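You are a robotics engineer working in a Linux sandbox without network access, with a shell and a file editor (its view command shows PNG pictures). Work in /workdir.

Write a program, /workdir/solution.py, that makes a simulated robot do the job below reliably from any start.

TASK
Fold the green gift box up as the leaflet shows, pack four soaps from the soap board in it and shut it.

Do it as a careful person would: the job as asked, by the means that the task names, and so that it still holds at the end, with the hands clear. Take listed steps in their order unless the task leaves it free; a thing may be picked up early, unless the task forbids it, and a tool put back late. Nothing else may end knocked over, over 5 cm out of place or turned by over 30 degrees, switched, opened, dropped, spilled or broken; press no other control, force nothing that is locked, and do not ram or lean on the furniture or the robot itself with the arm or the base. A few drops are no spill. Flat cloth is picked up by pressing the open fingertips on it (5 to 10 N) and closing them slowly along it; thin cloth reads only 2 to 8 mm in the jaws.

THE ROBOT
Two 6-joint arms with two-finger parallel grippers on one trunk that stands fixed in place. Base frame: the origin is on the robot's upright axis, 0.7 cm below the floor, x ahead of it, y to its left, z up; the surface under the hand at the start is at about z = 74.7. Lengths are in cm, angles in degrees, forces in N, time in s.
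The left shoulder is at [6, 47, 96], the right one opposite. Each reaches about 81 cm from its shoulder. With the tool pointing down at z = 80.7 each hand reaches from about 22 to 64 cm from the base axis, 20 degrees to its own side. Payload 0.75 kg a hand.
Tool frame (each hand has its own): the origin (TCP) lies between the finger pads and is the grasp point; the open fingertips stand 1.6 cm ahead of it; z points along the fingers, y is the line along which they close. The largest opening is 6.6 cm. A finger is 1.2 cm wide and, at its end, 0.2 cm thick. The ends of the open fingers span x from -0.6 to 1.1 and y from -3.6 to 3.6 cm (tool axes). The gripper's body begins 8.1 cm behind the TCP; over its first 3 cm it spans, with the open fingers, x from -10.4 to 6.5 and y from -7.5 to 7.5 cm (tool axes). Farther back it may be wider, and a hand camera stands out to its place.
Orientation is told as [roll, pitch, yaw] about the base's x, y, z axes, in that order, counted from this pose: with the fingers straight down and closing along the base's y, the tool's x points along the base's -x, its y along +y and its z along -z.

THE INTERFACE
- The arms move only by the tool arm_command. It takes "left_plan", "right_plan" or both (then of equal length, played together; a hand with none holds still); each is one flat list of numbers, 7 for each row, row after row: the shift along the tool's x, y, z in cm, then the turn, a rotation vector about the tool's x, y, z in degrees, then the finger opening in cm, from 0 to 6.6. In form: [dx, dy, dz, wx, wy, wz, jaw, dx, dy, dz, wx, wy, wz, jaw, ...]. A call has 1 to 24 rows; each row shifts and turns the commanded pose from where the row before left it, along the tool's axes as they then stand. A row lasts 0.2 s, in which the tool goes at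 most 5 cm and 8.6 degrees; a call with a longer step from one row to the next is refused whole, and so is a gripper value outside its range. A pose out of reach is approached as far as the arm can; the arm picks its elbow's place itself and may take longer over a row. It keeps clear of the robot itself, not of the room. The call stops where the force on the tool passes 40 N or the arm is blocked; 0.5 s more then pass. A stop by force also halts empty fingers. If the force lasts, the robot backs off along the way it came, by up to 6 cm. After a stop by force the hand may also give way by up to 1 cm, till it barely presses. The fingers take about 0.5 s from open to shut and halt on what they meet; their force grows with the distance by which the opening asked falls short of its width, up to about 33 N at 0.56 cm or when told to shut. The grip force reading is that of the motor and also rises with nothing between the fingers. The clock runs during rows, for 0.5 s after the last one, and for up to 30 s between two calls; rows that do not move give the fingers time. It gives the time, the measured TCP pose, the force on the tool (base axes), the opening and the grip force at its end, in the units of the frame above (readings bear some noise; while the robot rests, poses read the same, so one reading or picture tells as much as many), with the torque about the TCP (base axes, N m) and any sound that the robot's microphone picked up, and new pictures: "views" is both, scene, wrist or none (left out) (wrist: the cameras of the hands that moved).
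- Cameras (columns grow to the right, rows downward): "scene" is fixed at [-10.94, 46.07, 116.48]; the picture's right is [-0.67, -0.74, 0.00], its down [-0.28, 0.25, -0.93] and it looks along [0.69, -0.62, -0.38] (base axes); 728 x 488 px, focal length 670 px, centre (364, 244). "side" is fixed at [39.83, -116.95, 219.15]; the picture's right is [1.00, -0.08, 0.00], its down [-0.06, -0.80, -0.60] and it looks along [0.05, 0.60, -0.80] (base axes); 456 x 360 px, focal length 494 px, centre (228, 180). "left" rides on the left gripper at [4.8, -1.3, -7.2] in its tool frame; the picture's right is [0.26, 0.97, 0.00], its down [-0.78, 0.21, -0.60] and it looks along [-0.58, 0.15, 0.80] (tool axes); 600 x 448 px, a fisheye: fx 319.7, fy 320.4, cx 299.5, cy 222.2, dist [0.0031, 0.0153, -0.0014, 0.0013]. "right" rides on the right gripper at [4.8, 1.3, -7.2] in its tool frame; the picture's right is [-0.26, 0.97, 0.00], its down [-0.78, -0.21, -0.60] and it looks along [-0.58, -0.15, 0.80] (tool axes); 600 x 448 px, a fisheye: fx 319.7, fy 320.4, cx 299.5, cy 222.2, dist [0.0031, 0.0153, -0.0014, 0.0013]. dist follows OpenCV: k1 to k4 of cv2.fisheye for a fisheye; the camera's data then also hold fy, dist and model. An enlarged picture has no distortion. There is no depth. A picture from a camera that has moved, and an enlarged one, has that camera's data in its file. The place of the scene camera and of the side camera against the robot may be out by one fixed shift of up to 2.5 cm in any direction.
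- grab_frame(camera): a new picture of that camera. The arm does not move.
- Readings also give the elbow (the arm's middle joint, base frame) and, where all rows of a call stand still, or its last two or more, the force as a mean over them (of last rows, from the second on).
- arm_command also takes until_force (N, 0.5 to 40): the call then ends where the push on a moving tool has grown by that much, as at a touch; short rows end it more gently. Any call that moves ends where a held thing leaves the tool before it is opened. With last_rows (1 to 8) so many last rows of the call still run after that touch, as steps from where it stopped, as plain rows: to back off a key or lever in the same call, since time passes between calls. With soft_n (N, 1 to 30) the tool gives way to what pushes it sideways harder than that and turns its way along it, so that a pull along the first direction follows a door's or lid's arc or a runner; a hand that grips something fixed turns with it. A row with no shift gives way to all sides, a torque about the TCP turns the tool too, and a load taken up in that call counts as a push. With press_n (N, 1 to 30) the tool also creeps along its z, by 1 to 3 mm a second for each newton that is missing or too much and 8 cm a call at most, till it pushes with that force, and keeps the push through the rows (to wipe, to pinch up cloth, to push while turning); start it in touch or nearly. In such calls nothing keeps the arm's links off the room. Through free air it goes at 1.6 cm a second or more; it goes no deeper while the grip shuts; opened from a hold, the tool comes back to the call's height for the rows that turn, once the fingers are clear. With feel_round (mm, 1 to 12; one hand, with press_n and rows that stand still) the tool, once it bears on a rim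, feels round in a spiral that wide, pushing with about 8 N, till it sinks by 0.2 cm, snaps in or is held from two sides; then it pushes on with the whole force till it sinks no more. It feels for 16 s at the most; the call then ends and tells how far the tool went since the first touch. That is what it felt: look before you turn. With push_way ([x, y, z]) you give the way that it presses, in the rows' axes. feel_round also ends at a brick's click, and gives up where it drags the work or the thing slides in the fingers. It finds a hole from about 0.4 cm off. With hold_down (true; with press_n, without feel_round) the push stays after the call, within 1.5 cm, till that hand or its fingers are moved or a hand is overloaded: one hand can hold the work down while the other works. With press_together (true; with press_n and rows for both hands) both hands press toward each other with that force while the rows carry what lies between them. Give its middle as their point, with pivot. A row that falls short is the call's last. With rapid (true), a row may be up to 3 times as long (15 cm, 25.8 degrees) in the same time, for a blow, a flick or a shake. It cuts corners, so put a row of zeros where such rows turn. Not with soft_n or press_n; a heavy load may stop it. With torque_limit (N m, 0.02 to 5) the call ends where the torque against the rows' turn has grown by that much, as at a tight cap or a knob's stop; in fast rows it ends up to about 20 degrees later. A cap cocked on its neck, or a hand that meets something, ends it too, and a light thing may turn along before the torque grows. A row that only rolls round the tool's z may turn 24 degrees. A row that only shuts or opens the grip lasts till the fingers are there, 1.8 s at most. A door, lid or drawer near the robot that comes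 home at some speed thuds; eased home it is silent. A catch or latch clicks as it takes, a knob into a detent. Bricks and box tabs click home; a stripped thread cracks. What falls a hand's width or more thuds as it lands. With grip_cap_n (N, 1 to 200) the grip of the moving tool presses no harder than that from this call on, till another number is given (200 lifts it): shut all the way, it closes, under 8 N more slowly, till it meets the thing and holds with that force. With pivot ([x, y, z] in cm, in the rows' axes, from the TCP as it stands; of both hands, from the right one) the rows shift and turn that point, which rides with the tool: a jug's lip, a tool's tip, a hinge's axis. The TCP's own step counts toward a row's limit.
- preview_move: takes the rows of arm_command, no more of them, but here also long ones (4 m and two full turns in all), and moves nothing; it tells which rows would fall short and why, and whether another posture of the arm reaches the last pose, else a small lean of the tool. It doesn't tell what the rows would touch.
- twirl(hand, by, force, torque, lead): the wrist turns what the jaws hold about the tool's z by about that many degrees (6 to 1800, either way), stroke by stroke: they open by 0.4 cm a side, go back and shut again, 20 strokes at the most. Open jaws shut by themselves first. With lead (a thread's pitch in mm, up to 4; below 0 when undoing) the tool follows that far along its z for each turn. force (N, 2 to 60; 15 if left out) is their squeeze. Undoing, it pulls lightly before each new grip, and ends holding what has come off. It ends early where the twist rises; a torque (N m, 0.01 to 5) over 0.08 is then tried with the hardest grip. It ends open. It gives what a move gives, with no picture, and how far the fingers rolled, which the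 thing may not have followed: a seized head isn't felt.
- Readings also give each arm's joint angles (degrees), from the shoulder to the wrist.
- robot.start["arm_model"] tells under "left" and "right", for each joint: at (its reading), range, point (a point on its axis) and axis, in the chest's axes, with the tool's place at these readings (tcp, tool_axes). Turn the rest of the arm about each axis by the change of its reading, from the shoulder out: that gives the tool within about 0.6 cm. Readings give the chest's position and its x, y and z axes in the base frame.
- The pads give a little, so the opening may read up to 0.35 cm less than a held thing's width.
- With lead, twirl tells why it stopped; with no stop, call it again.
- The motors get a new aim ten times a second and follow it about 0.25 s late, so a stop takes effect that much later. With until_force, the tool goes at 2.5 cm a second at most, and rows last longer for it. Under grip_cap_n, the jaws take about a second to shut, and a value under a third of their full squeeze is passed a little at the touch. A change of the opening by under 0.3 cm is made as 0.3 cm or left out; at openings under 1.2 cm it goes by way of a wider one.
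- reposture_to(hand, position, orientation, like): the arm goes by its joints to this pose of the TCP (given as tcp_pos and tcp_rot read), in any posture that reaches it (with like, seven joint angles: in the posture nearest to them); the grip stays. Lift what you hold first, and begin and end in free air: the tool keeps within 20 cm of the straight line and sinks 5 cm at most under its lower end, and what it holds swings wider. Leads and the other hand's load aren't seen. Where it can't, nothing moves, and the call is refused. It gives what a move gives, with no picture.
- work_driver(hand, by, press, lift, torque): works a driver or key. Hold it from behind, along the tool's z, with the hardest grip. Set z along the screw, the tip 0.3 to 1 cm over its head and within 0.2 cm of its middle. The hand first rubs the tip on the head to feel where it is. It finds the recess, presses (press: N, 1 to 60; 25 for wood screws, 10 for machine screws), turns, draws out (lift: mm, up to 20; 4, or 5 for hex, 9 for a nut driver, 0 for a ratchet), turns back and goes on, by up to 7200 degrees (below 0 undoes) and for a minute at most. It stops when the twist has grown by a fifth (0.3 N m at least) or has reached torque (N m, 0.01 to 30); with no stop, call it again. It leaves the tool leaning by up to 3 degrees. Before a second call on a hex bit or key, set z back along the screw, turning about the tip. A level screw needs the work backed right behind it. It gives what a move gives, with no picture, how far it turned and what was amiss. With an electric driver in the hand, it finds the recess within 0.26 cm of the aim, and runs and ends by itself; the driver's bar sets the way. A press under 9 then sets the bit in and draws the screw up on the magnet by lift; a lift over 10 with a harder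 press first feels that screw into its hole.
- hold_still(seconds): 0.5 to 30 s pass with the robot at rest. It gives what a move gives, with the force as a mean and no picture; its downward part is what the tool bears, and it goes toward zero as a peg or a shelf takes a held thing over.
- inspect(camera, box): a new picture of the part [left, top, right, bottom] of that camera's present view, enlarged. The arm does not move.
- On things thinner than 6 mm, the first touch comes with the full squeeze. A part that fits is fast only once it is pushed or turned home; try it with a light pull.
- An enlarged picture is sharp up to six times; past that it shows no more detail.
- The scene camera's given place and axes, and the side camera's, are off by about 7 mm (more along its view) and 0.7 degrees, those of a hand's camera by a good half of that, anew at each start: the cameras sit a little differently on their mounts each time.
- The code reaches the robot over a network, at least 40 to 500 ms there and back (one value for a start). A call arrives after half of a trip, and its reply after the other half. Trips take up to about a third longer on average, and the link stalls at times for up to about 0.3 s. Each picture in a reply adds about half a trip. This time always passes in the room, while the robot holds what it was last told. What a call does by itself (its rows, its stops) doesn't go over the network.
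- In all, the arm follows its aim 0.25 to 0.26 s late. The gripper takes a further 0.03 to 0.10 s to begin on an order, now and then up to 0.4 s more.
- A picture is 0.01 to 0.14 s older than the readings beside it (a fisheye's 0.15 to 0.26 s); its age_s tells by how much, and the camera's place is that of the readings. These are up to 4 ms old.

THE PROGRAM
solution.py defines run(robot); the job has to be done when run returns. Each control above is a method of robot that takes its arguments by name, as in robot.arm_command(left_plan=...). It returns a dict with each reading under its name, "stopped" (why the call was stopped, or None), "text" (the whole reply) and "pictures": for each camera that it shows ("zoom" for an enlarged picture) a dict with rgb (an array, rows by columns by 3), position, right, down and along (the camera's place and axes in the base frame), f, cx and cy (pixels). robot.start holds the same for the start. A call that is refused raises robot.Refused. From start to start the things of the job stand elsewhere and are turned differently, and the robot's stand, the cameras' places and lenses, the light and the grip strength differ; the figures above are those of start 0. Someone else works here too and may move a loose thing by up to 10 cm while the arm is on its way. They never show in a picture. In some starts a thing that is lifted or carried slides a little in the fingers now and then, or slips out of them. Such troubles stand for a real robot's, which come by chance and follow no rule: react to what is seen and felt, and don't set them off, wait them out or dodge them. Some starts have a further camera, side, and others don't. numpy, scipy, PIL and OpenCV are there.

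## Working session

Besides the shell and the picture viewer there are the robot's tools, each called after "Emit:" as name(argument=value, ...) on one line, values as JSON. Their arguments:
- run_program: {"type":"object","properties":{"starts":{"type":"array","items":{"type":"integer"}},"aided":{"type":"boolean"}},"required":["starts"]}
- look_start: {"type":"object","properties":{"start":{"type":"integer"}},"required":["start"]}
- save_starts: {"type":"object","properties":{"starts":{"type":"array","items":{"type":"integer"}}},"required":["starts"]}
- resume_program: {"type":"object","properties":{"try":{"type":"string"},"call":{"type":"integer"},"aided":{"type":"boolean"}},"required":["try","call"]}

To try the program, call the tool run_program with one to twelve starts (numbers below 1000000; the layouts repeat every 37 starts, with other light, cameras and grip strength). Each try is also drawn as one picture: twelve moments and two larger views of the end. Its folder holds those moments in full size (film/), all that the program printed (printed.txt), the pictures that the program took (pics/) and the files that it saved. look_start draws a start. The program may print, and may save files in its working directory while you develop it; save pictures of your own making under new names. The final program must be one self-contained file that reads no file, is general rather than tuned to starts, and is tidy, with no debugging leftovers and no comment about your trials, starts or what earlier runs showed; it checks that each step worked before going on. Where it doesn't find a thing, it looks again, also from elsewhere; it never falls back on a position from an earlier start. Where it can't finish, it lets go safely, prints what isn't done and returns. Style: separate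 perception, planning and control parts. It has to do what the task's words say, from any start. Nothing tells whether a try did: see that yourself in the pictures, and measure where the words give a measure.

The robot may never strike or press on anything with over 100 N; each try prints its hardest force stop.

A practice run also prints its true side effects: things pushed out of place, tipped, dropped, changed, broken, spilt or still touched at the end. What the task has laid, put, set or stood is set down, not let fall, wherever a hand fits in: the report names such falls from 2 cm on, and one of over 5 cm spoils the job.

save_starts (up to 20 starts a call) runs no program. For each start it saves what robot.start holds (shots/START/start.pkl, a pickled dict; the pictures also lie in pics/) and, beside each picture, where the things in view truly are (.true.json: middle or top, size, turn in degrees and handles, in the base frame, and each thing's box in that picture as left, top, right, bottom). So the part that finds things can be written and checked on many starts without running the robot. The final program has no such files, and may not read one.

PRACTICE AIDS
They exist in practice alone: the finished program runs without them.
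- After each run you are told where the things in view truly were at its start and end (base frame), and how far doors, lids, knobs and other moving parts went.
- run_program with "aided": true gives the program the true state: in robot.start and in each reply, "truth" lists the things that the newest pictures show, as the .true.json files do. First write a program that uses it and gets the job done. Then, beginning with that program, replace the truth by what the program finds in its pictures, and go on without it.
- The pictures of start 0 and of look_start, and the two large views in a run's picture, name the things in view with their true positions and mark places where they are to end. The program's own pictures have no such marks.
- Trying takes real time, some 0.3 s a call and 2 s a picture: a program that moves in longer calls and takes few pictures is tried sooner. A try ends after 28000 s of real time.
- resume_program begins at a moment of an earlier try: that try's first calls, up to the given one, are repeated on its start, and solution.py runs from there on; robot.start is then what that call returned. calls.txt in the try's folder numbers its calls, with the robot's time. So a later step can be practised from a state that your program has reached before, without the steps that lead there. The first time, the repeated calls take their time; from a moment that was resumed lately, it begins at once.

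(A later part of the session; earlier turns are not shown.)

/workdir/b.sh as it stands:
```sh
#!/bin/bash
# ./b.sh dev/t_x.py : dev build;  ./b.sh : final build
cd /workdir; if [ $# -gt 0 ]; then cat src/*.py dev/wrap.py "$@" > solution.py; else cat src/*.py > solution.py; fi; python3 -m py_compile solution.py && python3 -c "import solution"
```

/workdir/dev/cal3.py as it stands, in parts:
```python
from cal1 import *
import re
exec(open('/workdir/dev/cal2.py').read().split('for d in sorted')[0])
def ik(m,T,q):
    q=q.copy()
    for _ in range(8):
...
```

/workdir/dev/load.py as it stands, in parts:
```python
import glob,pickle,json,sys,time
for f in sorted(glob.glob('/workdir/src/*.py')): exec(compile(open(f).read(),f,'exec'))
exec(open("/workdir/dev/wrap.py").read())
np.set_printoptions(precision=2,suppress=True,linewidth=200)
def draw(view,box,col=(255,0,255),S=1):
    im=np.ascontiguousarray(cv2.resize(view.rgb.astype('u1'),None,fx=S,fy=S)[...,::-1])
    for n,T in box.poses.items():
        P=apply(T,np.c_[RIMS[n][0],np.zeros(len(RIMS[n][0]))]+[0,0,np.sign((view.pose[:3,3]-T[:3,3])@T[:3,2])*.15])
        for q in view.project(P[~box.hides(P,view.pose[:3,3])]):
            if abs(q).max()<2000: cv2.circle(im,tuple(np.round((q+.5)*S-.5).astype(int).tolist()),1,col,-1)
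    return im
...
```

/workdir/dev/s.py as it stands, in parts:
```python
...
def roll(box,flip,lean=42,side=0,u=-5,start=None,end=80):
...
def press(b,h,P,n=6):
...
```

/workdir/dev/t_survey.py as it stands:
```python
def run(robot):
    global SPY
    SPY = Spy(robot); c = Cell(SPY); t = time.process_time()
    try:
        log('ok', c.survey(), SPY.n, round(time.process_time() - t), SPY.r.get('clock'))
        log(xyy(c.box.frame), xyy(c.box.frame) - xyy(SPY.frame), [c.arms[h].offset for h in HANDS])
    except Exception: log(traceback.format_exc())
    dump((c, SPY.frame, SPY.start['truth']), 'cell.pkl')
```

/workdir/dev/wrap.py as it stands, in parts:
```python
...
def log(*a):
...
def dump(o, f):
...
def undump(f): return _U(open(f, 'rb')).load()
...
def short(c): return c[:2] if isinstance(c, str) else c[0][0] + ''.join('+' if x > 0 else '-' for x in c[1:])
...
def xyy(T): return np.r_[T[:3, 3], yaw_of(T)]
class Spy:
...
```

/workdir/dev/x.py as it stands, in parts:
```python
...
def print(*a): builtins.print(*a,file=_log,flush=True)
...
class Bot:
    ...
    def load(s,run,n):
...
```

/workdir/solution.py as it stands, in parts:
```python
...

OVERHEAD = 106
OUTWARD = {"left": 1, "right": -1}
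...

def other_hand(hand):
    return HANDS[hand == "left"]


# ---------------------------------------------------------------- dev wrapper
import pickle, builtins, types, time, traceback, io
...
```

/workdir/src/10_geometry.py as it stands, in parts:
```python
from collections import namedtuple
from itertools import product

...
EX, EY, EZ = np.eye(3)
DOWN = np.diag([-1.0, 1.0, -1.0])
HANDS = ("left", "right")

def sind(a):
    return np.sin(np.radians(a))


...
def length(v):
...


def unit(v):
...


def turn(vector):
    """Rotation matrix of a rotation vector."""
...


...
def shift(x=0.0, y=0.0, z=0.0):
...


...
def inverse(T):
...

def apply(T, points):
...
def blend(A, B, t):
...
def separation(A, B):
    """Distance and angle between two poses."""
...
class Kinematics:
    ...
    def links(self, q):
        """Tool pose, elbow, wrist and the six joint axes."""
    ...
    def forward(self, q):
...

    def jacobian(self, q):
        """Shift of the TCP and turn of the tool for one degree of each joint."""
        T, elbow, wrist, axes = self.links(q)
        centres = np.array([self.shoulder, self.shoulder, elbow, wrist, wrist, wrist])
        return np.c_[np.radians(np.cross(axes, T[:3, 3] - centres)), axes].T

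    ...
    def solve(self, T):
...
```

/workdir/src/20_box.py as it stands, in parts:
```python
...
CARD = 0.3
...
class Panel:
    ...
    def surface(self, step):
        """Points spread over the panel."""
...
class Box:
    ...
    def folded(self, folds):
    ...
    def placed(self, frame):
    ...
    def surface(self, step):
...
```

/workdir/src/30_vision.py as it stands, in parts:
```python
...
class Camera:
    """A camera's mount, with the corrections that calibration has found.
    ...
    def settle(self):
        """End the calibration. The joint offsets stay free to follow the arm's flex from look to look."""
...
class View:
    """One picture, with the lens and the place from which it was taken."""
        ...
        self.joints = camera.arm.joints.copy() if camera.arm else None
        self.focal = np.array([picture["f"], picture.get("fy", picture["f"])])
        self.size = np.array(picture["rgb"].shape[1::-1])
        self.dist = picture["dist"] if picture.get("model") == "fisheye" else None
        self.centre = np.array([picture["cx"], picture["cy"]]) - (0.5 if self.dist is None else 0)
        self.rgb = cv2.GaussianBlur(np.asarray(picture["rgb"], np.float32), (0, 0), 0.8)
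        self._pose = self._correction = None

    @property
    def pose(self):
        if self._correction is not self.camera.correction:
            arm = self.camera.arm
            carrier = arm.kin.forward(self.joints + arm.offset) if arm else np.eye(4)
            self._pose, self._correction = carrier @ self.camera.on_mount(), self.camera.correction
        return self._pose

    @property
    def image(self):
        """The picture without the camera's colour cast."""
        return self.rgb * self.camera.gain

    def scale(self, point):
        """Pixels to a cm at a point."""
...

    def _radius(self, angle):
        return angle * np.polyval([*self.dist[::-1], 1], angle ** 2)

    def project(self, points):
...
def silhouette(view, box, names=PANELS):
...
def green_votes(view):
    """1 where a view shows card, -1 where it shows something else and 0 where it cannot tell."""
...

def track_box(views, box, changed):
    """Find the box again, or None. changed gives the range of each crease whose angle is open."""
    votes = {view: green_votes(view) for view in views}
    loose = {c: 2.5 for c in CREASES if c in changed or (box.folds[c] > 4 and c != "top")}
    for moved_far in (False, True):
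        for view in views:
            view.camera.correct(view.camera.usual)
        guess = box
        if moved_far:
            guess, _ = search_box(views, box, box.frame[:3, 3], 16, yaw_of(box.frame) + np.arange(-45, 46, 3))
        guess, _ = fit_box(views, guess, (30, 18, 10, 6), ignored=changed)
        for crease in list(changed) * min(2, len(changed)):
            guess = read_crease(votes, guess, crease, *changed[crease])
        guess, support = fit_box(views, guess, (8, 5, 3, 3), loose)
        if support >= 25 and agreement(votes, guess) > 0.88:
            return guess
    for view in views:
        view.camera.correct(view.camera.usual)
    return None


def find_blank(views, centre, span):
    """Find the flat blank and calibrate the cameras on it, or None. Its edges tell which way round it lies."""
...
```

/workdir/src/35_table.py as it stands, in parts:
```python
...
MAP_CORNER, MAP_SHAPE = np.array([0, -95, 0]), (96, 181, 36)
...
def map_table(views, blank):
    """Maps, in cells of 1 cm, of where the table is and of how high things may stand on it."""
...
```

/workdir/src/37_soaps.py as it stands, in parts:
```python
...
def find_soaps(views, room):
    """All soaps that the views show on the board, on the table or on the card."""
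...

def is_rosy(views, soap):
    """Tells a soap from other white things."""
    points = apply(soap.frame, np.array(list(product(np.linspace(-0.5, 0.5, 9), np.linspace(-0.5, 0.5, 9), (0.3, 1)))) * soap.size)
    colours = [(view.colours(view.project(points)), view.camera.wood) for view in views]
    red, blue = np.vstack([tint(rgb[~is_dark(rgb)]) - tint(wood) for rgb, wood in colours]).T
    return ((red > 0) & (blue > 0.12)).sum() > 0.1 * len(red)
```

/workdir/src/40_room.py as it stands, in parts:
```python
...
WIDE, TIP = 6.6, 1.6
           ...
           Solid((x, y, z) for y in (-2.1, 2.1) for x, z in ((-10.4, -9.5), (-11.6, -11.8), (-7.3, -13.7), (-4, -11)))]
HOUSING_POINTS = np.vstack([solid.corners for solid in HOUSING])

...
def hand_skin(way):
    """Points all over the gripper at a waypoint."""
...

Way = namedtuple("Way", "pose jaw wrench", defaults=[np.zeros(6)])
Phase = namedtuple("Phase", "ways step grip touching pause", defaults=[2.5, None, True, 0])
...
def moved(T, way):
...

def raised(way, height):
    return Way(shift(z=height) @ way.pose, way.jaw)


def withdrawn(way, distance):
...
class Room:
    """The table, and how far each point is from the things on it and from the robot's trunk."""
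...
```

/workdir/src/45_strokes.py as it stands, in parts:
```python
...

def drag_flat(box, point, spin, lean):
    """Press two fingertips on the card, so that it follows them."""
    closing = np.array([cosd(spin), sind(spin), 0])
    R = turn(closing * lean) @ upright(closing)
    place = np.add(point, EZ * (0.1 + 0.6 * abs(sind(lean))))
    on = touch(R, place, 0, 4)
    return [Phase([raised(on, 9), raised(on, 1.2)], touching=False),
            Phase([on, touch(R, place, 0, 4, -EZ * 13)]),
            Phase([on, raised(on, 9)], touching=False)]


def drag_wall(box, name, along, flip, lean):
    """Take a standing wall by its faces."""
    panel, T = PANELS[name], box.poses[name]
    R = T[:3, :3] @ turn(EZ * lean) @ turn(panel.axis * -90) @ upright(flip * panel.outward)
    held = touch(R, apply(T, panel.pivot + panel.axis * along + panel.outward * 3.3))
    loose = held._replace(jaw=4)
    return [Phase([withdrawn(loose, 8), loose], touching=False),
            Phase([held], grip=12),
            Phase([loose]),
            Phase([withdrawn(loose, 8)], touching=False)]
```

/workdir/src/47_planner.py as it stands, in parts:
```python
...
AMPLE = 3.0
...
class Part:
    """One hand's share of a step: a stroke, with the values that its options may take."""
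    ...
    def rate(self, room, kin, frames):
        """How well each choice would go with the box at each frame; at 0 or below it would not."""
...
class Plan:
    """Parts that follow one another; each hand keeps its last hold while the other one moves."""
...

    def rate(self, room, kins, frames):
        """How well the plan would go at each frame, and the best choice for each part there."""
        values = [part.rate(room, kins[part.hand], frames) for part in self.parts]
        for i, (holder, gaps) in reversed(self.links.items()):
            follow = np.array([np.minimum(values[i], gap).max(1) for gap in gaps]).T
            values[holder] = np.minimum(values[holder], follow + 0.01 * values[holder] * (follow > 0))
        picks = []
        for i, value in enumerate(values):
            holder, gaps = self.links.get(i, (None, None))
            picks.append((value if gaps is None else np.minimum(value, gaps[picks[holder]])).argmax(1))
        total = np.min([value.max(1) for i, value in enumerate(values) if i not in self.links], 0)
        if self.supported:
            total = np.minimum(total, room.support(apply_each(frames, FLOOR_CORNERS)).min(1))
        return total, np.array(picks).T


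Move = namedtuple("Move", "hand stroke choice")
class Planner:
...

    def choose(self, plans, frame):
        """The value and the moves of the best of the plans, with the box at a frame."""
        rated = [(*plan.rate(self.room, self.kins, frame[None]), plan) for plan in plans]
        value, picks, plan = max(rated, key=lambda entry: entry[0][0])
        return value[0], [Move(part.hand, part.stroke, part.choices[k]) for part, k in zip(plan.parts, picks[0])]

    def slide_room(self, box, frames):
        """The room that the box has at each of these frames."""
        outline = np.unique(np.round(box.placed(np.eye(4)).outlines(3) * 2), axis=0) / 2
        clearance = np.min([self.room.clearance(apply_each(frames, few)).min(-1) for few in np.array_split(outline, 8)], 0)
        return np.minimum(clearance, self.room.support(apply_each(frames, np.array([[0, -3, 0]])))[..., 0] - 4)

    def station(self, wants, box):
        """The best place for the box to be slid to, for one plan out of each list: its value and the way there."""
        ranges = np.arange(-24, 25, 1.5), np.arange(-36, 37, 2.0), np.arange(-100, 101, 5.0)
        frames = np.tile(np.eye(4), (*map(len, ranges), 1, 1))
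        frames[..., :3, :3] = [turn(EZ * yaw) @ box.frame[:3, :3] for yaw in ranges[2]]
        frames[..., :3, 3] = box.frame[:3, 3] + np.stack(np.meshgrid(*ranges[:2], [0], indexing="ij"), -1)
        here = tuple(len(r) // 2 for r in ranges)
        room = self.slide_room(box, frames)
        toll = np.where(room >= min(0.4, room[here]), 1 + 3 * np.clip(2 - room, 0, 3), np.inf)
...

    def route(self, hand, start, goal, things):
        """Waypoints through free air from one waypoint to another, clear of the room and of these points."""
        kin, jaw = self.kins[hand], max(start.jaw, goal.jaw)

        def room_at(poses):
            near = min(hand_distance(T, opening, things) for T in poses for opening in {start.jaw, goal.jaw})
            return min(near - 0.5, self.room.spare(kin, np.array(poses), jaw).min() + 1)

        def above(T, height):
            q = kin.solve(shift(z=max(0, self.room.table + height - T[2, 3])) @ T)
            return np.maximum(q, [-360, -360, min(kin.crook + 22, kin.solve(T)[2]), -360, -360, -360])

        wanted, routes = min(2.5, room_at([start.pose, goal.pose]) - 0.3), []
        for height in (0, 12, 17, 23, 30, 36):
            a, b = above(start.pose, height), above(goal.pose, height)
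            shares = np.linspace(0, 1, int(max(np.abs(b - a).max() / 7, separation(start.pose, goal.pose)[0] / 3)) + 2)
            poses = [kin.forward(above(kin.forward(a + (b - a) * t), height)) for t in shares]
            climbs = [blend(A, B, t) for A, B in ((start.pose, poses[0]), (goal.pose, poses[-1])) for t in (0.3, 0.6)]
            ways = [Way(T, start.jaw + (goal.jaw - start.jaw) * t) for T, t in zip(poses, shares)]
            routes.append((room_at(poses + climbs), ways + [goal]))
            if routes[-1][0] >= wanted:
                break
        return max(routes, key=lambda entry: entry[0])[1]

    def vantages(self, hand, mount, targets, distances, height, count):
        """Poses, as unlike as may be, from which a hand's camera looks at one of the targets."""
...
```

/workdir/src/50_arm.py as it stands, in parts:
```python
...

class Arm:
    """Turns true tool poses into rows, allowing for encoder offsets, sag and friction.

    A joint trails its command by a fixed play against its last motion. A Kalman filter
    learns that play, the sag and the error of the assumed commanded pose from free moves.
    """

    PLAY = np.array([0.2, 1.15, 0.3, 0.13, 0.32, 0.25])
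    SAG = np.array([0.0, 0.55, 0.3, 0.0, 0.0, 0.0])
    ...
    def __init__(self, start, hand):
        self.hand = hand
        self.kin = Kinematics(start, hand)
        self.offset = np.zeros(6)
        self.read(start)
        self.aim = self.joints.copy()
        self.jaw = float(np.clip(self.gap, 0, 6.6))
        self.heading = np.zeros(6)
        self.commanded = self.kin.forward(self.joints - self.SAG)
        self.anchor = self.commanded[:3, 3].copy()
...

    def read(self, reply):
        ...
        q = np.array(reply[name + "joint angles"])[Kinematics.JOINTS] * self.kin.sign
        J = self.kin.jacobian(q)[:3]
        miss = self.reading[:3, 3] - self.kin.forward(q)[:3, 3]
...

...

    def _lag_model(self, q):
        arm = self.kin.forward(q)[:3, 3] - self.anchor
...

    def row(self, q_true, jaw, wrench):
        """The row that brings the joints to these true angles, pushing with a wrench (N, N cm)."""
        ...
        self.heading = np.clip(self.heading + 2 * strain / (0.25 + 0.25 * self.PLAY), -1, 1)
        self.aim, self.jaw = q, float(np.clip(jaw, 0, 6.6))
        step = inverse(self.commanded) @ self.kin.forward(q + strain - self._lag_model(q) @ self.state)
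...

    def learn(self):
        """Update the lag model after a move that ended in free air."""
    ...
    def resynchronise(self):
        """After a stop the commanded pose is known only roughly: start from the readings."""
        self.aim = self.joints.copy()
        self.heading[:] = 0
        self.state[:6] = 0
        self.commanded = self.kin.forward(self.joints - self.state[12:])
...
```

```bash
cd /workdir && python3 - <<'E'
def sub(f,*pairs):
    s=open(f).read()
    for a,b in zip(pairs[::2],pairs[1::2]):
        assert s.count(a)==1,(f,a,s.count(a))
        s=s.replace(a,b)
    open(f,'w').write(s)
import inspect
open('dev/ed.py','w').write('''import glob
def sub(f,*pairs):
    f=(glob.glob('/workdir/src/%s*'%f) or ['/workdir/'+f])[0];s=open(f).read()
    for a,b in zip(pairs[::2],pairs[1::2]):
        if isinstance(a,tuple):
            i=s.index(a[0]);j=s.index(a[1],i+1) if a[1] else len(s);s=s[:i]+b+s[j:]
        else:
            assert s.count(a)==1,(f,a,s.count(a));s=s.replace(a,b)
    open(f,'w').write(s)
''')
E
cat > src/60_driver.py <<'E'
class Upset(Exception):
    """A motion or a look did not go as planned."""


class Driver:
    """Sends waypoints to the robot and keeps its readings."""

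    def __init__(self, robot):
        self.robot = robot
        self.arms = {hand: Arm(robot.start, hand) for hand in HANDS}
        self.cameras = {name: Camera(picture, self.arms.get(name)) for name, picture in robot.start["pictures"].items()}
        self.clicks = 0

    def _note(self, reply):
        for arm in self.arms.values():
            arm.read(reply)
        self.clicks += sum(line.count("click") for line in reply["text"].splitlines() if line.startswith("heard"))
        return reply

    def view(self, name):
        view = View(self.cameras[name], self.robot.grab_frame(camera=name)["pictures"][name])
        view.blot(PLATFORM, 2.5)
        for hand in set(HANDS) - {name}:
            arm = self.arms[hand]
            view.blot(arm.kin.skeleton(arm.joints), 6)
            view.blot(hand_skin(Way(arm.pose, arm.gap)), 0.8)
        return view

    def wait(self, seconds):
        self._note(self.robot.hold_still(seconds=seconds))

    def _send(self, rows, grip):
        """Send rows to one hand or both, and tell how many of them were played."""
        order = {hand + "_plan": [x for row in rows[hand] for x in row] for hand in rows}
        reply = self._note(self.robot.arm_command(**order, **({"grip_cap_n": grip} if grip else {})))
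        stop = re.search(r"stopped in row (\d+)", reply["text"])
        shortfalls = [float(cm) for cm in re.findall(r"short by ([\d.]+) cm", reply["text"])]
        if reply["stopped"] or "out of reach" in reply["text"]:
            for hand in rows:
                self.arms[hand].resynchronise()
        if max(shortfalls, default=0) > 1.5 or reply["stopped"] and "left the tool" not in reply["text"]:
            raise Upset("the arm was stopped")
        return int(stop[1]) if stop else MOST_ROWS

    def set_jaw(self, hand, jaw, grip=None):
        """Move the fingers alone, and wait until they are there."""
        self.arms[hand].jaw = float(jaw)
        self._send({hand: [[0, 0, 0, 0, 0, 0, float(jaw)]]}, grip)

    def follow(self, paths, step=2.5, grip=None):
        """Take one hand or both through equally many waypoints."""
        samples, last = [], [self.arms[hand].way for hand in paths]
        for ways in zip(*paths.values()):
            count = int(max(max(np.divide(separation(a.pose, b.pose), [step, 8])) for a, b in zip(last, ways))) + 1
            samples += [[between(a, b, k / count) for a, b in zip(last, ways)] for k in range(1, count + 1)]
            last = ways
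        while samples:
            rows = {hand: [self.arms[hand].row(ways[k]) for ways in samples[:MOST_ROWS]] for k, hand in enumerate(paths)}
            samples = samples[max(1, self._send(rows, grip)):]

    def move(self, hand, ways, step=2.5, grip=None, touching=True):
        self.follow({hand: ways}, step, grip)
        if not touching:
            self.arms[hand].learn()

    def play(self, hand, phases):
        for phase in phases:
            if len(phase.ways) == 1 and max(separation(self.arms[hand].way.pose, phase.ways[0].pose)) < 0.01:
                self.set_jaw(hand, phase.ways[0].jaw, phase.grip)
            else:
                self.move(hand, phase.ways, phase.step, phase.grip, phase.touching)
            if phase.pause:
                self.wait(phase.pause)

    def bear_down(self, hand, force):
        """Raise a hand's push until it reads this force."""
        for _ in range(4):
            way, missing = self.arms[hand].way, force - self.arms[hand].force[2]
            if missing < 2 or not 0 < -way.wrench[2] < 55:
                break
            self.move(hand, [way._replace(wrench=way.wrench * (1 - min(missing + 2, 12) / way.wrench[2]))] * 2)

    def back_off(self, hand):
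        """Stop pushing, loosen the fingers and leave along the tool's axis."""
        arm = self.arms[hand]
        for _ in range(3):
            loose = Way(shift(z=0.3) @ arm.pose, min(WIDE, arm.gap + 2.5) if arm.gap > 0.1 else 0.8)
            with suppress(Upset):
                self.move(hand, [loose._replace(jaw=min(WIDE, arm.gap))] + [loose] * 3)
                self.move(hand, [withdrawn(raised(loose, 2), 7)], 1.5, touching=False)
                return


E
cat > src/65_cell.py <<'E'
# ======================================================================================
# Control: looking, getting about and bringing the box within reach
# ======================================================================================

class GiveUp(Exception):
    """The job cannot be finished."""


OVERHEAD = 106
OUTWARD = {"left": 1, "right": -1}
OVERVIEWS = [(32, 40, 30), (32, 30, 0), (30, 28, -70), (34, 12, -20), (28, 12, 80)]


def overhead(hand, x=30, y=46, yaw=0):
    s = OUTWARD[hand]
    return Way(pose(turn(EZ * s * yaw) @ DOWN, (x, s * y, OVERHEAD)), WIDE)


def other_hand(hand):
    return HANDS[hand == "left"]


class Cell:
    """The robot, with what it knows of the table and the box."""

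    def __init__(self, robot):
        self.driver = Driver(robot)
        self.arms = self.driver.arms
        self.fixed = [name for name in self.driver.cameras if name not in HANDS]
        self.box = self.room = self.planner = None
        self.unsure = {}
        self.engaged = []

    def view_from(self, hand, ways):
        self.driver.move(hand, ways + ways[-1:] * 2, 4, touching=False)
        return self.driver.view(hand)

    def overview(self):
        """Views of the whole table, from both hands high above it and from the fixed cameras."""
        views = []
        for hand in HANDS:
            views += [self.view_from(hand, [overhead(hand, *place)]) for place in OVERVIEWS]
            self.driver.move(hand, [overhead(hand)], 4, touching=False)
        return views + [self.driver.view(name) for name in self.fixed]

    def views_of(self, targets, distances, height, count):
        """Views of some points from all round, by both hands."""
        views = []
        for hand in HANDS:
            for T in self.planner.vantages(hand, self.driver.cameras[hand].mount, targets, distances, height, count):
                views.append(self.view_from(hand, self.route(hand, Way(T, WIDE))))
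            self.park(hand)
        return views

    def chart(self, views):
        table, (top, heights) = self.box.frame[2, 3] - CARD / 2, map_table(views, self.box)
        for soap in find_soaps(views, Room(table, top, heights)):
            heights = with_soap(heights, soap)
        self.room = Room(table, top, heights)
        self.planner = Planner(self.room, {hand: arm.kin for hand, arm in self.arms.items()})

    def survey(self):
        """Find the blank, calibrate cameras and arms on it and map the table."""
        for hand in sorted(HANDS, key=lambda hand: -abs(self.arms[hand].pose[1, 3])):
            x, y, _ = self.arms[hand].pose[:3, 3]
            self.driver.move(hand, [overhead(hand, min(x, 34), y * OUTWARD[hand]), overhead(hand)], 4, touching=False)
        views = self.views = self.overview()
        self.box = find_blank(views, (45, 0, 74.5), 45)
        if self.box is None:
            raise Upset("no blank in sight")
        self.chart(views)
        views += self.views_of(apply(self.box.frame, list(product((-8, 0, 8), (-24, -12, 0, 12), (0,)))), (15, 33), 9, 10)
        views += [self.driver.view(name) for name in self.fixed]
        blank = find_blank(views, self.box.frame[:3, 3], 12)
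        if blank is None or sum(disagrees(view, blank) for view in views) > 1:
            raise Upset("the blank has been moved")
        self.box = blank
        self.chart(views)
        for camera in self.driver.cameras.values():
            camera.settle()

    def route(self, hand, goal):
        other = self.arms[other_hand(hand)]
        things = np.vstack([self.box.surface(1.5), hand_skin(other.way), thickened(other.kin.skeleton(other.joints), 5)])
        return self.planner.route(hand, self.arms[hand].way, goal, things)

    def travel(self, hand, goal):
        self.driver.move(hand, self.route(hand, goal) + [goal] * 2, 4, touching=False)

    def park(self, hand):
        if hand not in self.engaged and separation(self.arms[hand].pose, overhead(hand).pose)[0] > 3:
            self.travel(hand, overhead(hand))

    def expect(self, crease, likely, low, high):
        """Note the angles at which a crease may be found at the next look."""
        self.box = self.box.folded({crease: likely})
        self.unsure[crease] = low, high

    def look(self, *hands, more=()):
        """Find the box again, by the fixed cameras and those of these hands."""
        box = track_box([*more, *map(self.driver.view, (*self.fixed, *hands))], self.box, self.unsure)
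        if box is None:
            raise Upset("the box is not as expected")
        self.box, self.unsure = box, {}

    def look_around(self):
        self.look(more=self.views_of(self.box.surface(6), (24, 36), 20, 3))

    def let_go(self):
        while self.engaged:
            self.driver.back_off(self.engaged.pop())
        for hand in sorted(HANDS, key=lambda hand: -self.arms[hand].pose[2, 3]):
            with suppress(Upset):
                self.park(hand)

    def recover(self):
        """Let go of everything and find the box anew."""
        for attempt in range(4):
            self.let_go()
            if attempt:
                self.unsure = {**{c: (max(0, a - 45), a + 30) for c, a in self.box.folds.items() if a > 4}, **self.unsure}
            with suppress(Upset):
                return self.look_around()
        raise GiveUp("the box cannot be made out")

    def phases(self, move):
        phases = move.stroke(self.box.placed(np.eye(4)), **move.choice)
        return [phase._replace(ways=[moved(self.box.frame, way) for way in phase.ways]) for phase in phases]

    def begin(self, move):
        """Bring a hand to a stroke's start, look again from there and give the stroke's phases."""
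        self.park(other_hand(move.hand))
        start, before = self.phases(move)[0].ways[0], self.box.frame
        self.travel(move.hand, start)
        self.look(move.hand)
        if np.dot(separation(before, self.box.frame), [1, 0.25]) > 2.5:
            raise Moved
        self.engaged.append(move.hand)
        return self.phases(move)

    def finish(self, hand, phases):
        """Play the last phases of a stroke."""
        self.driver.play(hand, phases)
        self.engaged.remove(hand)

    def prepare(self, plans):
        """The moves of the best of the plans; the box is first slid to where one of them fits."""
        for attempt in range(7):
            value, moves = self.planner.choose(plans, self.box.frame)
            if value > 1 - attempt / 7:
                return moves
            best, path = self.planner.station(plans, self.box)
            if best < value + 0.3 or len(path) < 2 or not self.slide(path):
                break
        value, moves = self.planner.choose(plans, self.box.frame)
        if value <= 0:
            raise GiveUp("the hands have no room")
        return moves

    def slide(self, path):
        """Slide the box along the start of a path, if the hands can."""
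        moves, frames = self.planner.leg(self.box, path, drag_plans(self.box))
        if not moves:
            return False
        endings = {}
        for move in moves:
            phases = self.begin(move)
            self.driver.play(move.hand, phases[:2])
            endings[move.hand] = phases[2:]
        motions = [frame @ inverse(frames[0]) for frame in frames]
        self.driver.follow({hand: dragging(self.arms[hand].way, motions) for hand in endings}, 0.8)
        self.box = self.box.placed(motions[-1] @ self.box.frame)
        for hand, phases in endings.items():
            self.finish(hand, [phase._replace(ways=[moved(motions[-1], way) for way in phase.ways]) for phase in phases])
        self.look(*endings)
        return True


E
cat > src/70_job.py <<'E'
# ======================================================================================
# The job
# ======================================================================================

class Job:
    """The steps of the leaflet, each repeated until the cameras show that it has worked."""

    def __init__(self, robot):
        self.cell = Cell(robot)
        self.driver = self.cell.driver
        self.packed = []

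    @property
    def folds(self):
        return self.cell.box.folds

    def steps(self):
        """What there is to do, in its order: a description, a method and its arguments."""
        return [("find the blank", self.survey),
                *[("raise the sides", self.bend, ("side", s), 172, 78, 70) for s in (1, -1)],
                *[("fold the ears in", self.fold_ear, ("ear", s, t)) for t in (1, -1) for s in (1, -1)],
                ("crease the inner wall", self.bend, "inner", None, 26, 20),
                ("roll the front wall over and lock it", self.lock_front),
                ("crease the lid's flap", self.bend, "flap", None, 48, 35),
                *[("fold the lid's wings", self.bend, ("wing", s), 176, 89, 84) for s in (1, -1)],
                ("raise the back wall", self.fold_back),
                ("pack the soaps", self.pack),
                ("shut the lid", self.shut_lid)]

    def achieve(self, done, plans, act, attempts, passable=None):
        """Plan and act until a condition holds."""
        for _ in range(attempts):
            try:
                if done():
                    return
                act(*self.cell.prepare(plans(self.cell.box)))
            except Moved:
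                self.cell.let_go()
            except Upset:
                self.cell.recover()
        if not (passable or done)():
            raise GiveUp("it did not work")

    def survey(self):
        for _ in range(3):
            with suppress(Upset):
                return self.cell.survey()
        raise GiveUp("it is not to be seen")

    def hold(self, move, force):
        """Pin the card down; gives the phases that let it go."""
        phases = self.cell.begin(move)
        self.driver.play(move.hand, phases[:2])
        self.driver.bear_down(move.hand, force)
        return phases[2:]

    def bend(self, name, top, wanted, least):
        def act(move):
            phases, angle = self.cell.begin(move), self.folds[name]
            self.cell.expect(name, angle + 18 if angle < 28 else wanted + 4, max(0, angle - 12), min(112, 35 + 2.5 * angle))
            self.cell.finish(move.hand, phases)
            self.cell.look(move.hand)

        self.achieve(lambda: self.folds[name] >= wanted, lambda box: bend_plans(box, name, top), act, 9,
                     lambda: self.folds[name] >= least)

    def fold_ear(self, name):
        def act(holder, swing):
            release = self.hold(holder, 10)
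            phases = self.cell.begin(swing)
            self.cell.expect(name, 86, 0, 110)
            self.cell.finish(swing.hand, phases)
            self.cell.finish(holder.hand, release)
            self.cell.look(*HANDS)

        self.achieve(lambda: self.folds[name] >= 82, lambda box: ear_plans(box, name), act, 4, lambda: self.folds[name] >= 72)

    def lock_front(self):
        def act(holder, roll, squeeze, press):
            cell, driver = self.cell, self.driver
            release = self.hold(holder, 20)
            rolling = cell.begin(roll)
            driver.play(roll.hand, rolling[:3])
            cell.box = cell.box.folded(ROLLED)
            cell.finish(holder.hand, release)
            squeezing = cell.begin(squeeze)
            driver.play(squeeze.hand, squeezing[:2])
            cell.finish(roll.hand, rolling[3:])
            clicks = driver.clicks
            driver.play(squeeze.hand, squeezing[2:3])
            cell.box = cell.box.folded(LOCKED)
            release = self.hold(press, 25)
            for jaw in (1.3, 0.8, 1.8, 0.8, 1.5, 0.6):
                if driver.clicks < clicks + 2:
                    driver.set_jaw(squeeze.hand, jaw)
            cell.finish(press.hand, release)
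            cell.finish(squeeze.hand, squeezing[3:])
            cell.expect("front", 90, 30, 96)
            cell.look(*HANDS)

        self.achieve(lambda: self.folds["front"] > 83 and self.folds["top"] + self.folds["inner"] > 160, front_plans, act, 1)

    def fold_back(self):
        def start(holder, raising):
            release = self.hold(holder, 18)
            phases = self.cell.begin(raising)
            self.cell.expect("back", 14, 0, 45)
            self.cell.finish(raising.hand, phases)
            self.cell.finish(holder.hand, release)
            self.cell.look(*HANDS)

        def push(holder, pushing):
            release = self.hold(holder, 18)
            phases = self.cell.begin(pushing)
            self.cell.expect("back", 45, 9, 75)
            self.cell.expect("lid", 2, -6, 24)
            self.cell.finish(pushing.hand, phases)
            self.cell.finish(holder.hand, release)
            self.cell.look(*HANDS)

        self.achieve(lambda: self.folds["back"] > 8, raise_plans, start, 4)
        self.achieve(lambda: self.folds["back"] > 34, back_plans, push, 3)

    def pack(self):
        pass

    def shut_lid(self):
        pass


def run(robot):
    job = Job(robot)
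    steps = job.steps()
    try:
        while steps:
            steps[0][1](*steps[0][2:])
            steps.pop(0)
    except (GiveUp, Upset, robot.Refused) as reason:
        print(f"Could not {steps[0][0]}: {reason}. Not done: {', '.join(dict.fromkeys(step[0] for step in steps))}.")
    if job.cell.planner:
        job.cell.let_go()
E
cat > src/48_plans.py <<'E'
# ======================================================================================
# Planning: the ways in which each step can be done
# ======================================================================================

FLIPS = [1, -1]
ROLLED = {"front": 90, "top": 30, "inner": 85}
LOCKED = {"front": 90, "top": 90, "inner": 90, **{c: 89 for s in (1, -1) for c in (("side", s), ("ear", s, 1))}}


def pinning(hand, box, points, force, later=(), leans=(15, 32, 50)):
    headings = [(90 if hand == "left" else -90) + change for change in (-50, -20, 10, 40, 70)]
    return Part(hand, pin, box, later, point=[(*point, 0)[:3] for point in points], force=force, lean=list(leans),
                heading=headings if hand == "left" else [-180 - heading for heading in headings], spin=[0, 90, 180, 270])


def drag_plans(box):
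    """Ways to slide the box, each with the most that it can turn it."""
    walls = [name for name in (("side", 1), ("side", -1), "front") if box.folds[name] > 70]
    if walls:
        for hand in HANDS:
            yield Plan(Part(hand, drag_wall, box, name=walls, along=[0, -3, 3], flip=FLIPS, lean=[0, -20, 20, -40, 40]),
                       supported=False), 180
    yield Plan(pinning("right", box, [(0, -3), (4, 0), (-4, -4)], 8), supported=False), 3
    if box.folds["inner"] < 5:
        yield Plan(pinning("left", box, [(0, 17)], 8), pinning("right", box, [(0, -3), (0, -20)], 8), supported=False), 180


def bend_plans(box, name, top):
    along = [0, -3, 3] if name[0] == "side" else [0]
    return [Plan(Part(hand, lift, box, name=name, top=top, flip=FLIPS, lean=[0, -12, 12, -25, 25], along=along))
            for hand in HANDS]


def ear_plans(box, name):
    later = [{name: 80}, {name: 150}]
    return [Plan(pinning(other_hand(hand), box, points, 12, later),
                 Part(hand, swing_ear, box, name=name, flip=FLIPS, lean=[0, -15, 15, -30, 30]))
            for hand, points in (("right", [(-5 * name[1], 17), (-5 * name[1], 11)]), ("left", [(-4 * name[1], -20)]))]


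def front_plans(box):
    rolled, locked = box.folded(ROLLED), box.folded(LOCKED)
    return [Plan(pinning("right", box, [(2 * s, -4)], 22, leans=(5, 15, 28)),
                 Part("left", roll_front, box, None, u=-6.5 * s, flip=FLIPS, ease=[0, 15, 30]),
                 Part("right", squeeze_front, rolled, u=6.5 * s, flip=FLIPS, lean=[0, 12, 24]),
                 pinning("left", locked, [(-5.5 * s, 7.8, 5.6)], 22, leans=(25, 40)))
            for s in (1, -1)]


def raise_plans(box):
    return [Plan(pinning("left", box, [(-4, 0), (4, 0)], 20, [{"back": 56}], (10, 20, 30)),
                 Part("right", raise_back, box, s=[1, -1], flip=FLIPS, lean=[0, -12, 12, 24]))]


def back_plans(box):
    states = ((25, 2), (40, 4), (55, 6), (70, 8), (89, 10), (70, 6), (48, 2))
    return [Plan(pinning("left", box, [(-4, 0), (4, 0)], 20, [{"back": 89, "lid": 10}], (20, 30, 40)),
                 Part("right", push_lid, box, None, states=states, spin=[0, 90, 180, 270]))]


E
python3 - <<'E'
import sys;sys.path.insert(0,'/workdir/dev')
from ed import sub
sub('10','from collections import namedtuple\n','import re\nfrom collections import namedtuple\nfrom contextlib import suppress\n',
'''    def jacobian(''','''    def skeleton(self, q):
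        """Points along the upper arm and the forearm, down to the gripper's body."""
        T, elbow, wrist, _ = self.links(q)
        joints = [self.shoulder - 15 * EZ, self.shoulder, elbow, wrist, apply(T, -15 * EZ)]
        return np.linspace(joints[:-1], joints[1:], 12).reshape(-1, 3)

    def jacobian(''','''def sind(a):''','''def other_hand(hand):
    return HANDS[hand == "left"]


def sind(a):''')
sub('65','''def other_hand(hand):
    return HANDS[hand == "left"]


''','','''OVERHEAD = 106''','''class Moved(Upset):
    """The box has been found elsewhere than the plan had it."""


OVERHEAD = 106''')
sub('30','''    def _radius(self''','''    def blot(self, centres, radius):
        """Black out balls that stand in the way."""
        centres = centres[apply(inverse(self.pose), centres)[:, 2] > radius]
        for centre, pixel in zip(centres, np.clip(self.project(centres), -9999, 9999)):
            cv2.circle(self.rgb, (int(pixel[0]), int(pixel[1])), int(radius * self.scale(centre)), (0, 0, 0), -1)

    def _radius(self''','''def track_box(''','''def disagrees(view, box):
    seen = green_votes(view)[silhouette(view, box)]
    return (seen < 0).sum() > 0.12 * (seen != 0).sum() + 300


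def track_box(''')
sub('37','''def is_rosy''','''def with_soap(heights, soap):
    """The heights, cut down to a soap's own round the place where it lies."""
    near = length(np.moveaxis(np.indices(heights.shape), 0, -1) + MAP_CORNER[:2] - soap.frame[:2, 3]) < 9
    return np.where(near, np.minimum(heights, 3), heights)


def is_rosy''')
sub('40','''Way = namedtuple''','''def thickened(points, radius):
    return (points[:, None] + radius * np.vstack([np.eye(3), -np.eye(3)])).reshape(-1, 3)


Way = namedtuple''','''def raised(way''','''def between(a, b, t):
    return Way(blend(a.pose, b.pose, t), a.jaw + (b.jaw - a.jaw) * t, a.wrench + (b.wrench - a.wrench) * t)


def raised(way''','''HOUSING_POINTS = np''','''PLATFORM = np.array(list(product((14, 11, 8, 5), range(-66, 67, 2), (80,))), float)
HOUSING_POINTS = np''')
sub('45',('def drag_flat','def drag_wall'),'''def dragging(hold, motions):
    """Waypoints that take a hold along these motions, pulling against the friction that its own push makes."""
    ways = [moved(motion, hold) for motion in motions]
    if not hold.wrench.any():
        return [raised(way, 0.25) for way in ways] + ways[-1:]
    pull = np.r_[unit(ways[-1].pose[:3, 3] - hold.pose[:3, 3]) * -0.35 * hold.wrench[2], 0, 0, 0]
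    return [way._replace(wrench=way.wrench + pull) for way in ways + ways[-1:]] + ways[-1:] * 2


''')
sub('47',('    def station','    def route'),'''    def station(self, plans, box):
        """The best place for the box to be slid to, unturned if that will do: its value and the way there."""
        straight = self._station(plans, box, np.zeros(1))
        if straight[0] > 1.2:
            return straight
        turned = self._station(plans, box, np.arange(-100, 101, 5.0))
        return turned if turned[0] > straight[0] + 0.3 else straight

    def _station(self, plans, box, turns):
        ranges = np.arange(-24, 25, 1.5), np.arange(-36, 37, 2.0), turns
        frames = np.tile(np.eye(4), (*map(len, ranges), 1, 1))
        frames[..., :3, :3] = [turn(EZ * yaw) @ box.frame[:3, :3] for yaw in turns]
        frames[..., :3, 3] = box.frame[:3, 3] + np.stack(np.meshgrid(*ranges[:2], [0], indexing="ij"), -1)
        here = tuple(len(r) // 2 for r in ranges)
        room = self.slide_room(box, frames)
        toll = np.where(room >= min(0.4, room[here]), 1 + 3 * np.clip(2 - room, 0, 3), np.inf)
        effort = np.full(toll.shape, np.inf)
        effort[here] = 0
        lengths = length(np.moveaxis(np.indices((3, 3, 3)) - 1, 0, -1))
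        for _ in range(45):
            effort = np.minimum(effort, ndimage.grey_erosion(effort, structure=1 - lengths, mode="nearest") + toll)
        cells = np.argwhere(np.isfinite(effort))
        cells = cells[np.argsort(effort[tuple(cells.T)], kind="stable")]
        best = 0, 0, here
        for few in np.array_split(cells, len(cells) // 1500 + 1):
            few = tuple(few.T)
            discount = 1 / (1 + effort[few] / 40)
            if AMPLE * discount[0] < best[0]:
                break
            values = np.max([plan.rate(self.room, self.kins, frames[few])[0] for plan in plans], 0)
            k = (values * discount).argmax()
            best = max(best, (values[k] * discount[k], values[k], tuple(axis[k] for axis in few)))
        path = [best[2]]
        while path[-1] != here:
            around = np.clip(np.argwhere(lengths > 0) - 1 + path[-1], 0, np.subtract(toll.shape, 1))
            costs = effort[tuple(around.T)] + lengths[lengths > 0] + 99 * (around == path[-1]).all(1)
            path.append(tuple(around[costs.argmin()]))
        return best[1], [frames[cell] for cell in path[::-1]]

    def leg(self, box, path, drags):
        """The longest straight start of a path along which one of the drags can take the box: its moves and frames."""
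        least, drags = self.slide_room(box, np.array(path)).min(), list(drags)
        for end in path[:0:-1]:
            frames = np.array([blend(path[0], end, t) for t in np.linspace(0, 1, 9)])
            if end is not path[1] and self.slide_room(box, frames).min() < min(least, 1):
                continue
            for plan, most_turn in drags:
                if separation(path[0], end)[1] < most_turn:
                    value, moves = self.choose([plan], frames)
                    if value > 0.3:
                        return moves, frames
        return None, None

''',('    def choose','    def slide_room'),'''    def choose(self, plans, frames):
        """The value and the moves of the plan that goes best with the box at a frame, or at all of several."""
        frames = np.reshape(frames, (-1, 4, 4))
        rated = [(*plan.rate(self.room, self.kins, frames, throughout=True), plan) for plan in plans]
        value, picks, plan = max(rated, key=lambda entry: entry[0].min())
        return value.min(), [Move(part.hand, part.stroke, part.choices[k]) for part, k in zip(plan.parts, picks[0])]

''','def rate(self, room, kins, frames):','def rate(self, room, kins, frames, throughout=False):','''        for i, (holder, gaps) in reversed''','''        if throughout:
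            values = [value.min(0, keepdims=True) for value in values]
        for i, (holder, gaps) in reversed''')
sub('50','''class Arm:''','''MOST_ROWS = 24


class Arm:''','''        self.heading = np.zeros(6)
''','''        self.heading, self.wrench = np.zeros(6), np.zeros(6)
''',('    @property\n    def goal','    def _lag'),'''    @property
    def way(self):
        """The waypoint that the tool was last sent to."""
        return Way(self.kin.forward(self.aim + self.offset), self.jaw, self.wrench)

''',('    def row(','        J = self'),'''    def row(self, way):
        """The row that truly brings the tool to a waypoint, pushing with its wrench (N, N cm)."""
        q, wrench = self.kin.solve(way.pose) - self.offset, way.wrench
''','self.aim, self.jaw = q, float(np.clip(jaw, 0, 6.6))','self.aim, self.jaw, self.wrench = q, float(np.clip(way.jaw, 0, WIDE)), wrench',
'float(np.clip(self.gap, 0, 6.6))','float(np.clip(self.gap, 0, WIDE))','''        self.heading[:] = 0
''','''        self.heading, self.wrench = np.zeros(6), np.zeros(6)
''')
E
cat > dev/plan1.py <<'E'
exec(open('/workdir/dev/load.py').read())
def stages():
    for s in (1,-1):
        for a in (17,37,82): yield f'side{s}>{a}',lambda b:bend_plans(b,('side',s),172),{('side',s):a}
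    for t in (1,-1):
        for s in (1,-1): yield f'ear{s},{t}',lambda b:ear_plans(b,('ear',s,t)),{('ear',s,t):86}
    for a in (17,32): yield 'inner',lambda b:bend_plans(b,'inner',None),{'inner':a}
    yield 'front',front_plans,LOCKED
    for a in (17,37,60): yield f'flap>{a}',lambda b:bend_plans(b,'flap',None),{'flap':a}
    for s in (1,-1):
        for a in (18,39,88,95): yield f'wing{s}>{a}',lambda b:bend_plans(b,('wing',s),176),{('wing',s):a}
    yield 'raise',raise_plans,{'back':14}
    yield 'back',back_plans,{'back':45,'lid':2}
    if 'lid_plans' in globals():
        yield 'slots',packing_plans,{}
        yield 'crease',lid_crease_plans,{'lid':24}
        yield 'lid',lid_plans,{}
def sim(c):
    P=c.planner;b=c.box;print(' start',xyy(b.frame)[[0,1,3]].round())
    for name,plans,after in stages():
        t0=time.time();pl=plans(b);o=[]
        for attempt in range(7):
            v,m=P.choose(pl,b.frame)
            if v>1-attempt/7: break
            best,path=P.station(pl,b)
            if best<v+.3 or len(path)<2: o.append('best%.1f'%best);break
            mv,fr=P.leg(b,path,drag_plans(b))
            if not mv: o.append(f'NOLEG{xyy(path[-1]).round()}');break
            b=b.placed(fr[-1]);o.append('+'.join(x.hand[0]+x.stroke.__name__[-3:] for x in mv)+str(xyy(b.frame)[[0,1,3]].round().astype(int)))
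        if o or v<1 or '-v' in sys.argv: print('  ',name,'%.1f'%v,*o,'%.0fs'%(time.time()-t0),*([(x.hand[0],[y for k,y in x.choice.items() if k not in('states','name','top','force')]) for x in m] if '-v' in sys.argv else []),flush=True)
        b=b.folded(after)
if __name__=='__main__':
    for n in sys.argv[1:]:
        if n[0]!='-': c,F,truth=undump(sorted(glob.glob(f'runs/*_start{n}/cell.pkl'))[-1]);print(n,end='');c.chart(c.views);sim(c)
E
./b.sh dev/t_survey.py && timeout 550 python3 dev/plan1.py 4 -v
```

```text
4 start [42. -8. -4.]
   side1>17 3.0 rpin[ 36 -16  -4] 3s ('r', [-1, 0, 0])
   side1>37 3.0 0s ('r', [-1, 0, 0])
   side1>82 3.0 0s ('r', [-1, 0, 0])
   side-1>17 3.0 rall[ 42 -16  -4] 3s ('r', [1, 0, 0])
   side-1>37 3.0 0s ('r', [1, 0, 0])
   side-1>82 2.7 0s ('r', [-1, 0, -3])
   ear1,1 2.5 rall[ 36 -22  -4] 6s ('l', [(-5, 17, 0), 15, 100, 0]) ('r', [-1, -15])
   ear-1,1 1.2 3s ('l', [(5, 17, 0), 32, 130, 270]) ('r', [-1, -15])
   ear1,-1 2.5 3s ('l', [(-5, 17, 0), 15, 100, 0]) ('r', [1, 0])
   ear-1,-1 1.2 2s ('l', [(5, 17, 0), 32, 130, 90]) ('r', [1, 0])
   inner 3.0 0s ('r', [1, 0, 0])
   inner 3.0 0s ('r', [1, 0, 0])
   front 1.1 1s ('r', [(2, -4, 0), 5, -40, 0]) ('l', [-6.5, 1, 0]) ('r', [6.5, 1, 24]) ('l', [(-5.5, 7.8, 5.6), 40, 100, 0])
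   flap>17 3.0 0s ('r', [-1, 0, 0])
   flap>37 3.0 0s ('r', [-1, 0, 0])
   flap>60 3.0 0s ('r', [-1, 0, 0])
   wing1>18 2.2 0s ('r', [1, 25, 0])
   wing1>39 2.0 0s ('r', [1, 25, 0])
   wing1>88 2.0 0s ('r', [-1, -12, 0])
   wing1>95 2.0 0s ('r', [-1, -12, 0])
   wing-1>18 3.0 rall[ 47 -20  -4] 0s ('r', [1, 0, 0])
   wing-1>39 3.0 0s ('r', [1, 0, 0])
   wing-1>88 3.0 0s ('r', [1, 0, 0])
   wing-1>95 2.2 0s ('r', [1, 0, 0])
   raise 2.7 rall[38 -4 -4] 2s ('l', [(-4, 0, 0), 10, 100, 0]) ('r', [-1, 1, 0])
   back 2.0 1s ('l', [(-4, 0, 0), 30, 100, 0]) ('r', [0])
```

```bash
cd /workdir && cat > dev/t_job.py <<'E'
import os
_seen = {}
def changes():
    o = {short(c): round(a) for c, a in SPY.folds.items()}
    if SPY.frame is not None: o['B'] = str(xyy(SPY.frame).round(1)[[0, 1, 3]]); o['tilt'] = SPY.tilt
    new = ' '.join(f'{k}={v}' for k, v in o.items() if _seen.get(k, 0) != v); _seen.update(o); return new
def hook(cls, name):
    def deco(f):
        old = getattr(cls, name); setattr(cls, name, lambda s, *a, **k: f(old, s, *a, **k))
    return deco
@hook(Driver, '_send')
def _(old, s, rows, grip):
    try: return old(s, rows, grip)
    finally:
        for h in rows:
            a = s.arms[h]; B = JOB.cell.box.frame if JOB.cell.box else np.eye(4)
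            log(' ', SPY.n, h[0], 'at', apply(inverse(B), apply(a.pose, [.25, 0, TIP])).round(1), 'e', ((a.pose[:3, 3] - a.way.pose[:3, 3]) @ B[:3, :3]).round(1), 'F', (a.force @ B[:3, :3]).round().astype(int), 'gap', a.gap, '/%.1f' % a.jaw, SPY.r[h + '_finger_force'], changes())
@hook(Driver, 'view')
def _(old, s, name):
    v = old(s, name); VIEWS.append(v); return v
@hook(Cell, 'look')
def _(old, s, *hands, more=()):
    VIEWS[:] = more; before = s.box, dict(s.unsure); t = time.process_time()
    try: return old(s, *hands, more=more)
    except Upset: log('LOOK FAILED'); raise
    finally:
        if KEEP: dump(([thin(v) for v in VIEWS], before, s.box, SPY.frame, dict(SPY.folds)), 'look%04d.pkl' % SPY.n)
        err = '' if SPY.frame is None or not hasattr(JOB, 'W') else (xyy(s.box.frame) - xyy(JOB.W @ SPY.frame))[[0, 1, 3]].round(1)
        log('LOOK', SPY.n, xyy(s.box.frame)[[0, 1, 3]].round(1), err, *[f'{short(c)}={a:.0f}' + (f'({SPY.folds[c]:.0f})' if c in SPY.folds else '') for c, a in s.box.folds.items() if c in before[1] or abs(a - SPY.folds.get(c, a)) > 3.5], '%.0fs' % (time.process_time() - t))
def thin(v):
    w = View.__new__(View); w.__dict__.update(v.__dict__); w.rgb = None; return w, cv2.imencode('.jpg', np.clip(v.rgb + .5, 0, 255).astype('u1'), [1, 97, cv2.IMWRITE_JPEG_SAMPLING_FACTOR, cv2.IMWRITE_JPEG_SAMPLING_FACTOR_444])[1]
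@hook(Cell, 'begin')
def _(old, s, move, *a, **k):
    log('BEGIN', SPY.n, move.hand, move.stroke.__name__, {k: v for k, v in move.choice.items() if k != 'states'}); return old(s, move, *a, **k)
@hook(Cell, 'recover')
def _(old, s):
    log('RECOVER', SPY.n, traceback.format_exc().splitlines()[-1]); return old(s)
@hook(Cell, 'slide')
def _(old, s, path):
    log('SLIDE', xyy(path[0]).round(1), xyy(path[-1]).round(1)); return old(s, path)
def snapshot():
    c = JOB.cell; keep = c.room, c.planner, c.__dict__.pop('views', None); c.room = c.planner = None
    dump((JOB, STEP, HOME), 'st%04d.pkl' % SPY.n); c.room, c.planner, _ = keep
@hook(Cell, 'prepare')
def _(old, s, plans):
    snapshot(); log('PREPARE', SPY.n); return old(s, plans)
def run(robot):
    global SPY, JOB, STEP, HOME, VIEWS
    SPY = Spy(robot); VIEWS = []; t0 = time.time()
    if RESUME:
        d = '/workdir/runs/' + RESUME[0]; JOB, STEP, HOME = undump(d + '/st%04d.pkl' % RESUME[1]); HOME = HOME or d; SPY.n = RESUME[1]
        c = JOB.cell; c.room = undump(HOME + '/cell.pkl')[0].room; c.planner = Planner(c.room, {h: a.kin for h, a in c.arms.items()})
    else: JOB, STEP, HOME = Job(SPY), 0, None
    try:
        while STEP < min(LAST, len(JOB.steps())):
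            what, f, *args = JOB.steps()[STEP]; log('STEP', STEP, SPY.n, what, args, 'real %.0f' % (time.time() - t0)); STEP and snapshot()
            f(*args)
            if STEP == 0:
                if SPY.frame is not None: JOB.W = JOB.cell.box.frame @ inverse(SPY.frame)
                dump((JOB.cell, SPY.frame, SPY.start.get('truth')), 'cell.pkl')
            STEP += 1
        snapshot(); log('END', SPY.n, 'real %.0f' % (time.time() - t0))
    except Exception: log('FAILED', SPY.n, traceback.format_exc()[-600:])
    JOB.cell.let_go()
E
cat > j.sh <<'E'
#!/bin/bash
# ./j.sh LAST [run call]
cd /workdir; if [ -n "$2" ]; then R="('$2',$3)"; else R=None; fi; echo "LAST,RESUME,KEEP=$1,$R,1" > /tmp/cfg.py; ./b.sh dev/t_job.py /tmp/cfg.py $4
E
chmod +x j.sh
./j.sh 8; (OMP_NUM_THREADS=1 timeout 1500 python3 dev/plan1.py 0 12 15 17 25 26 28 32 33 > /tmp/plan.txt 2>&1 &)
```

```text
(no output)
```

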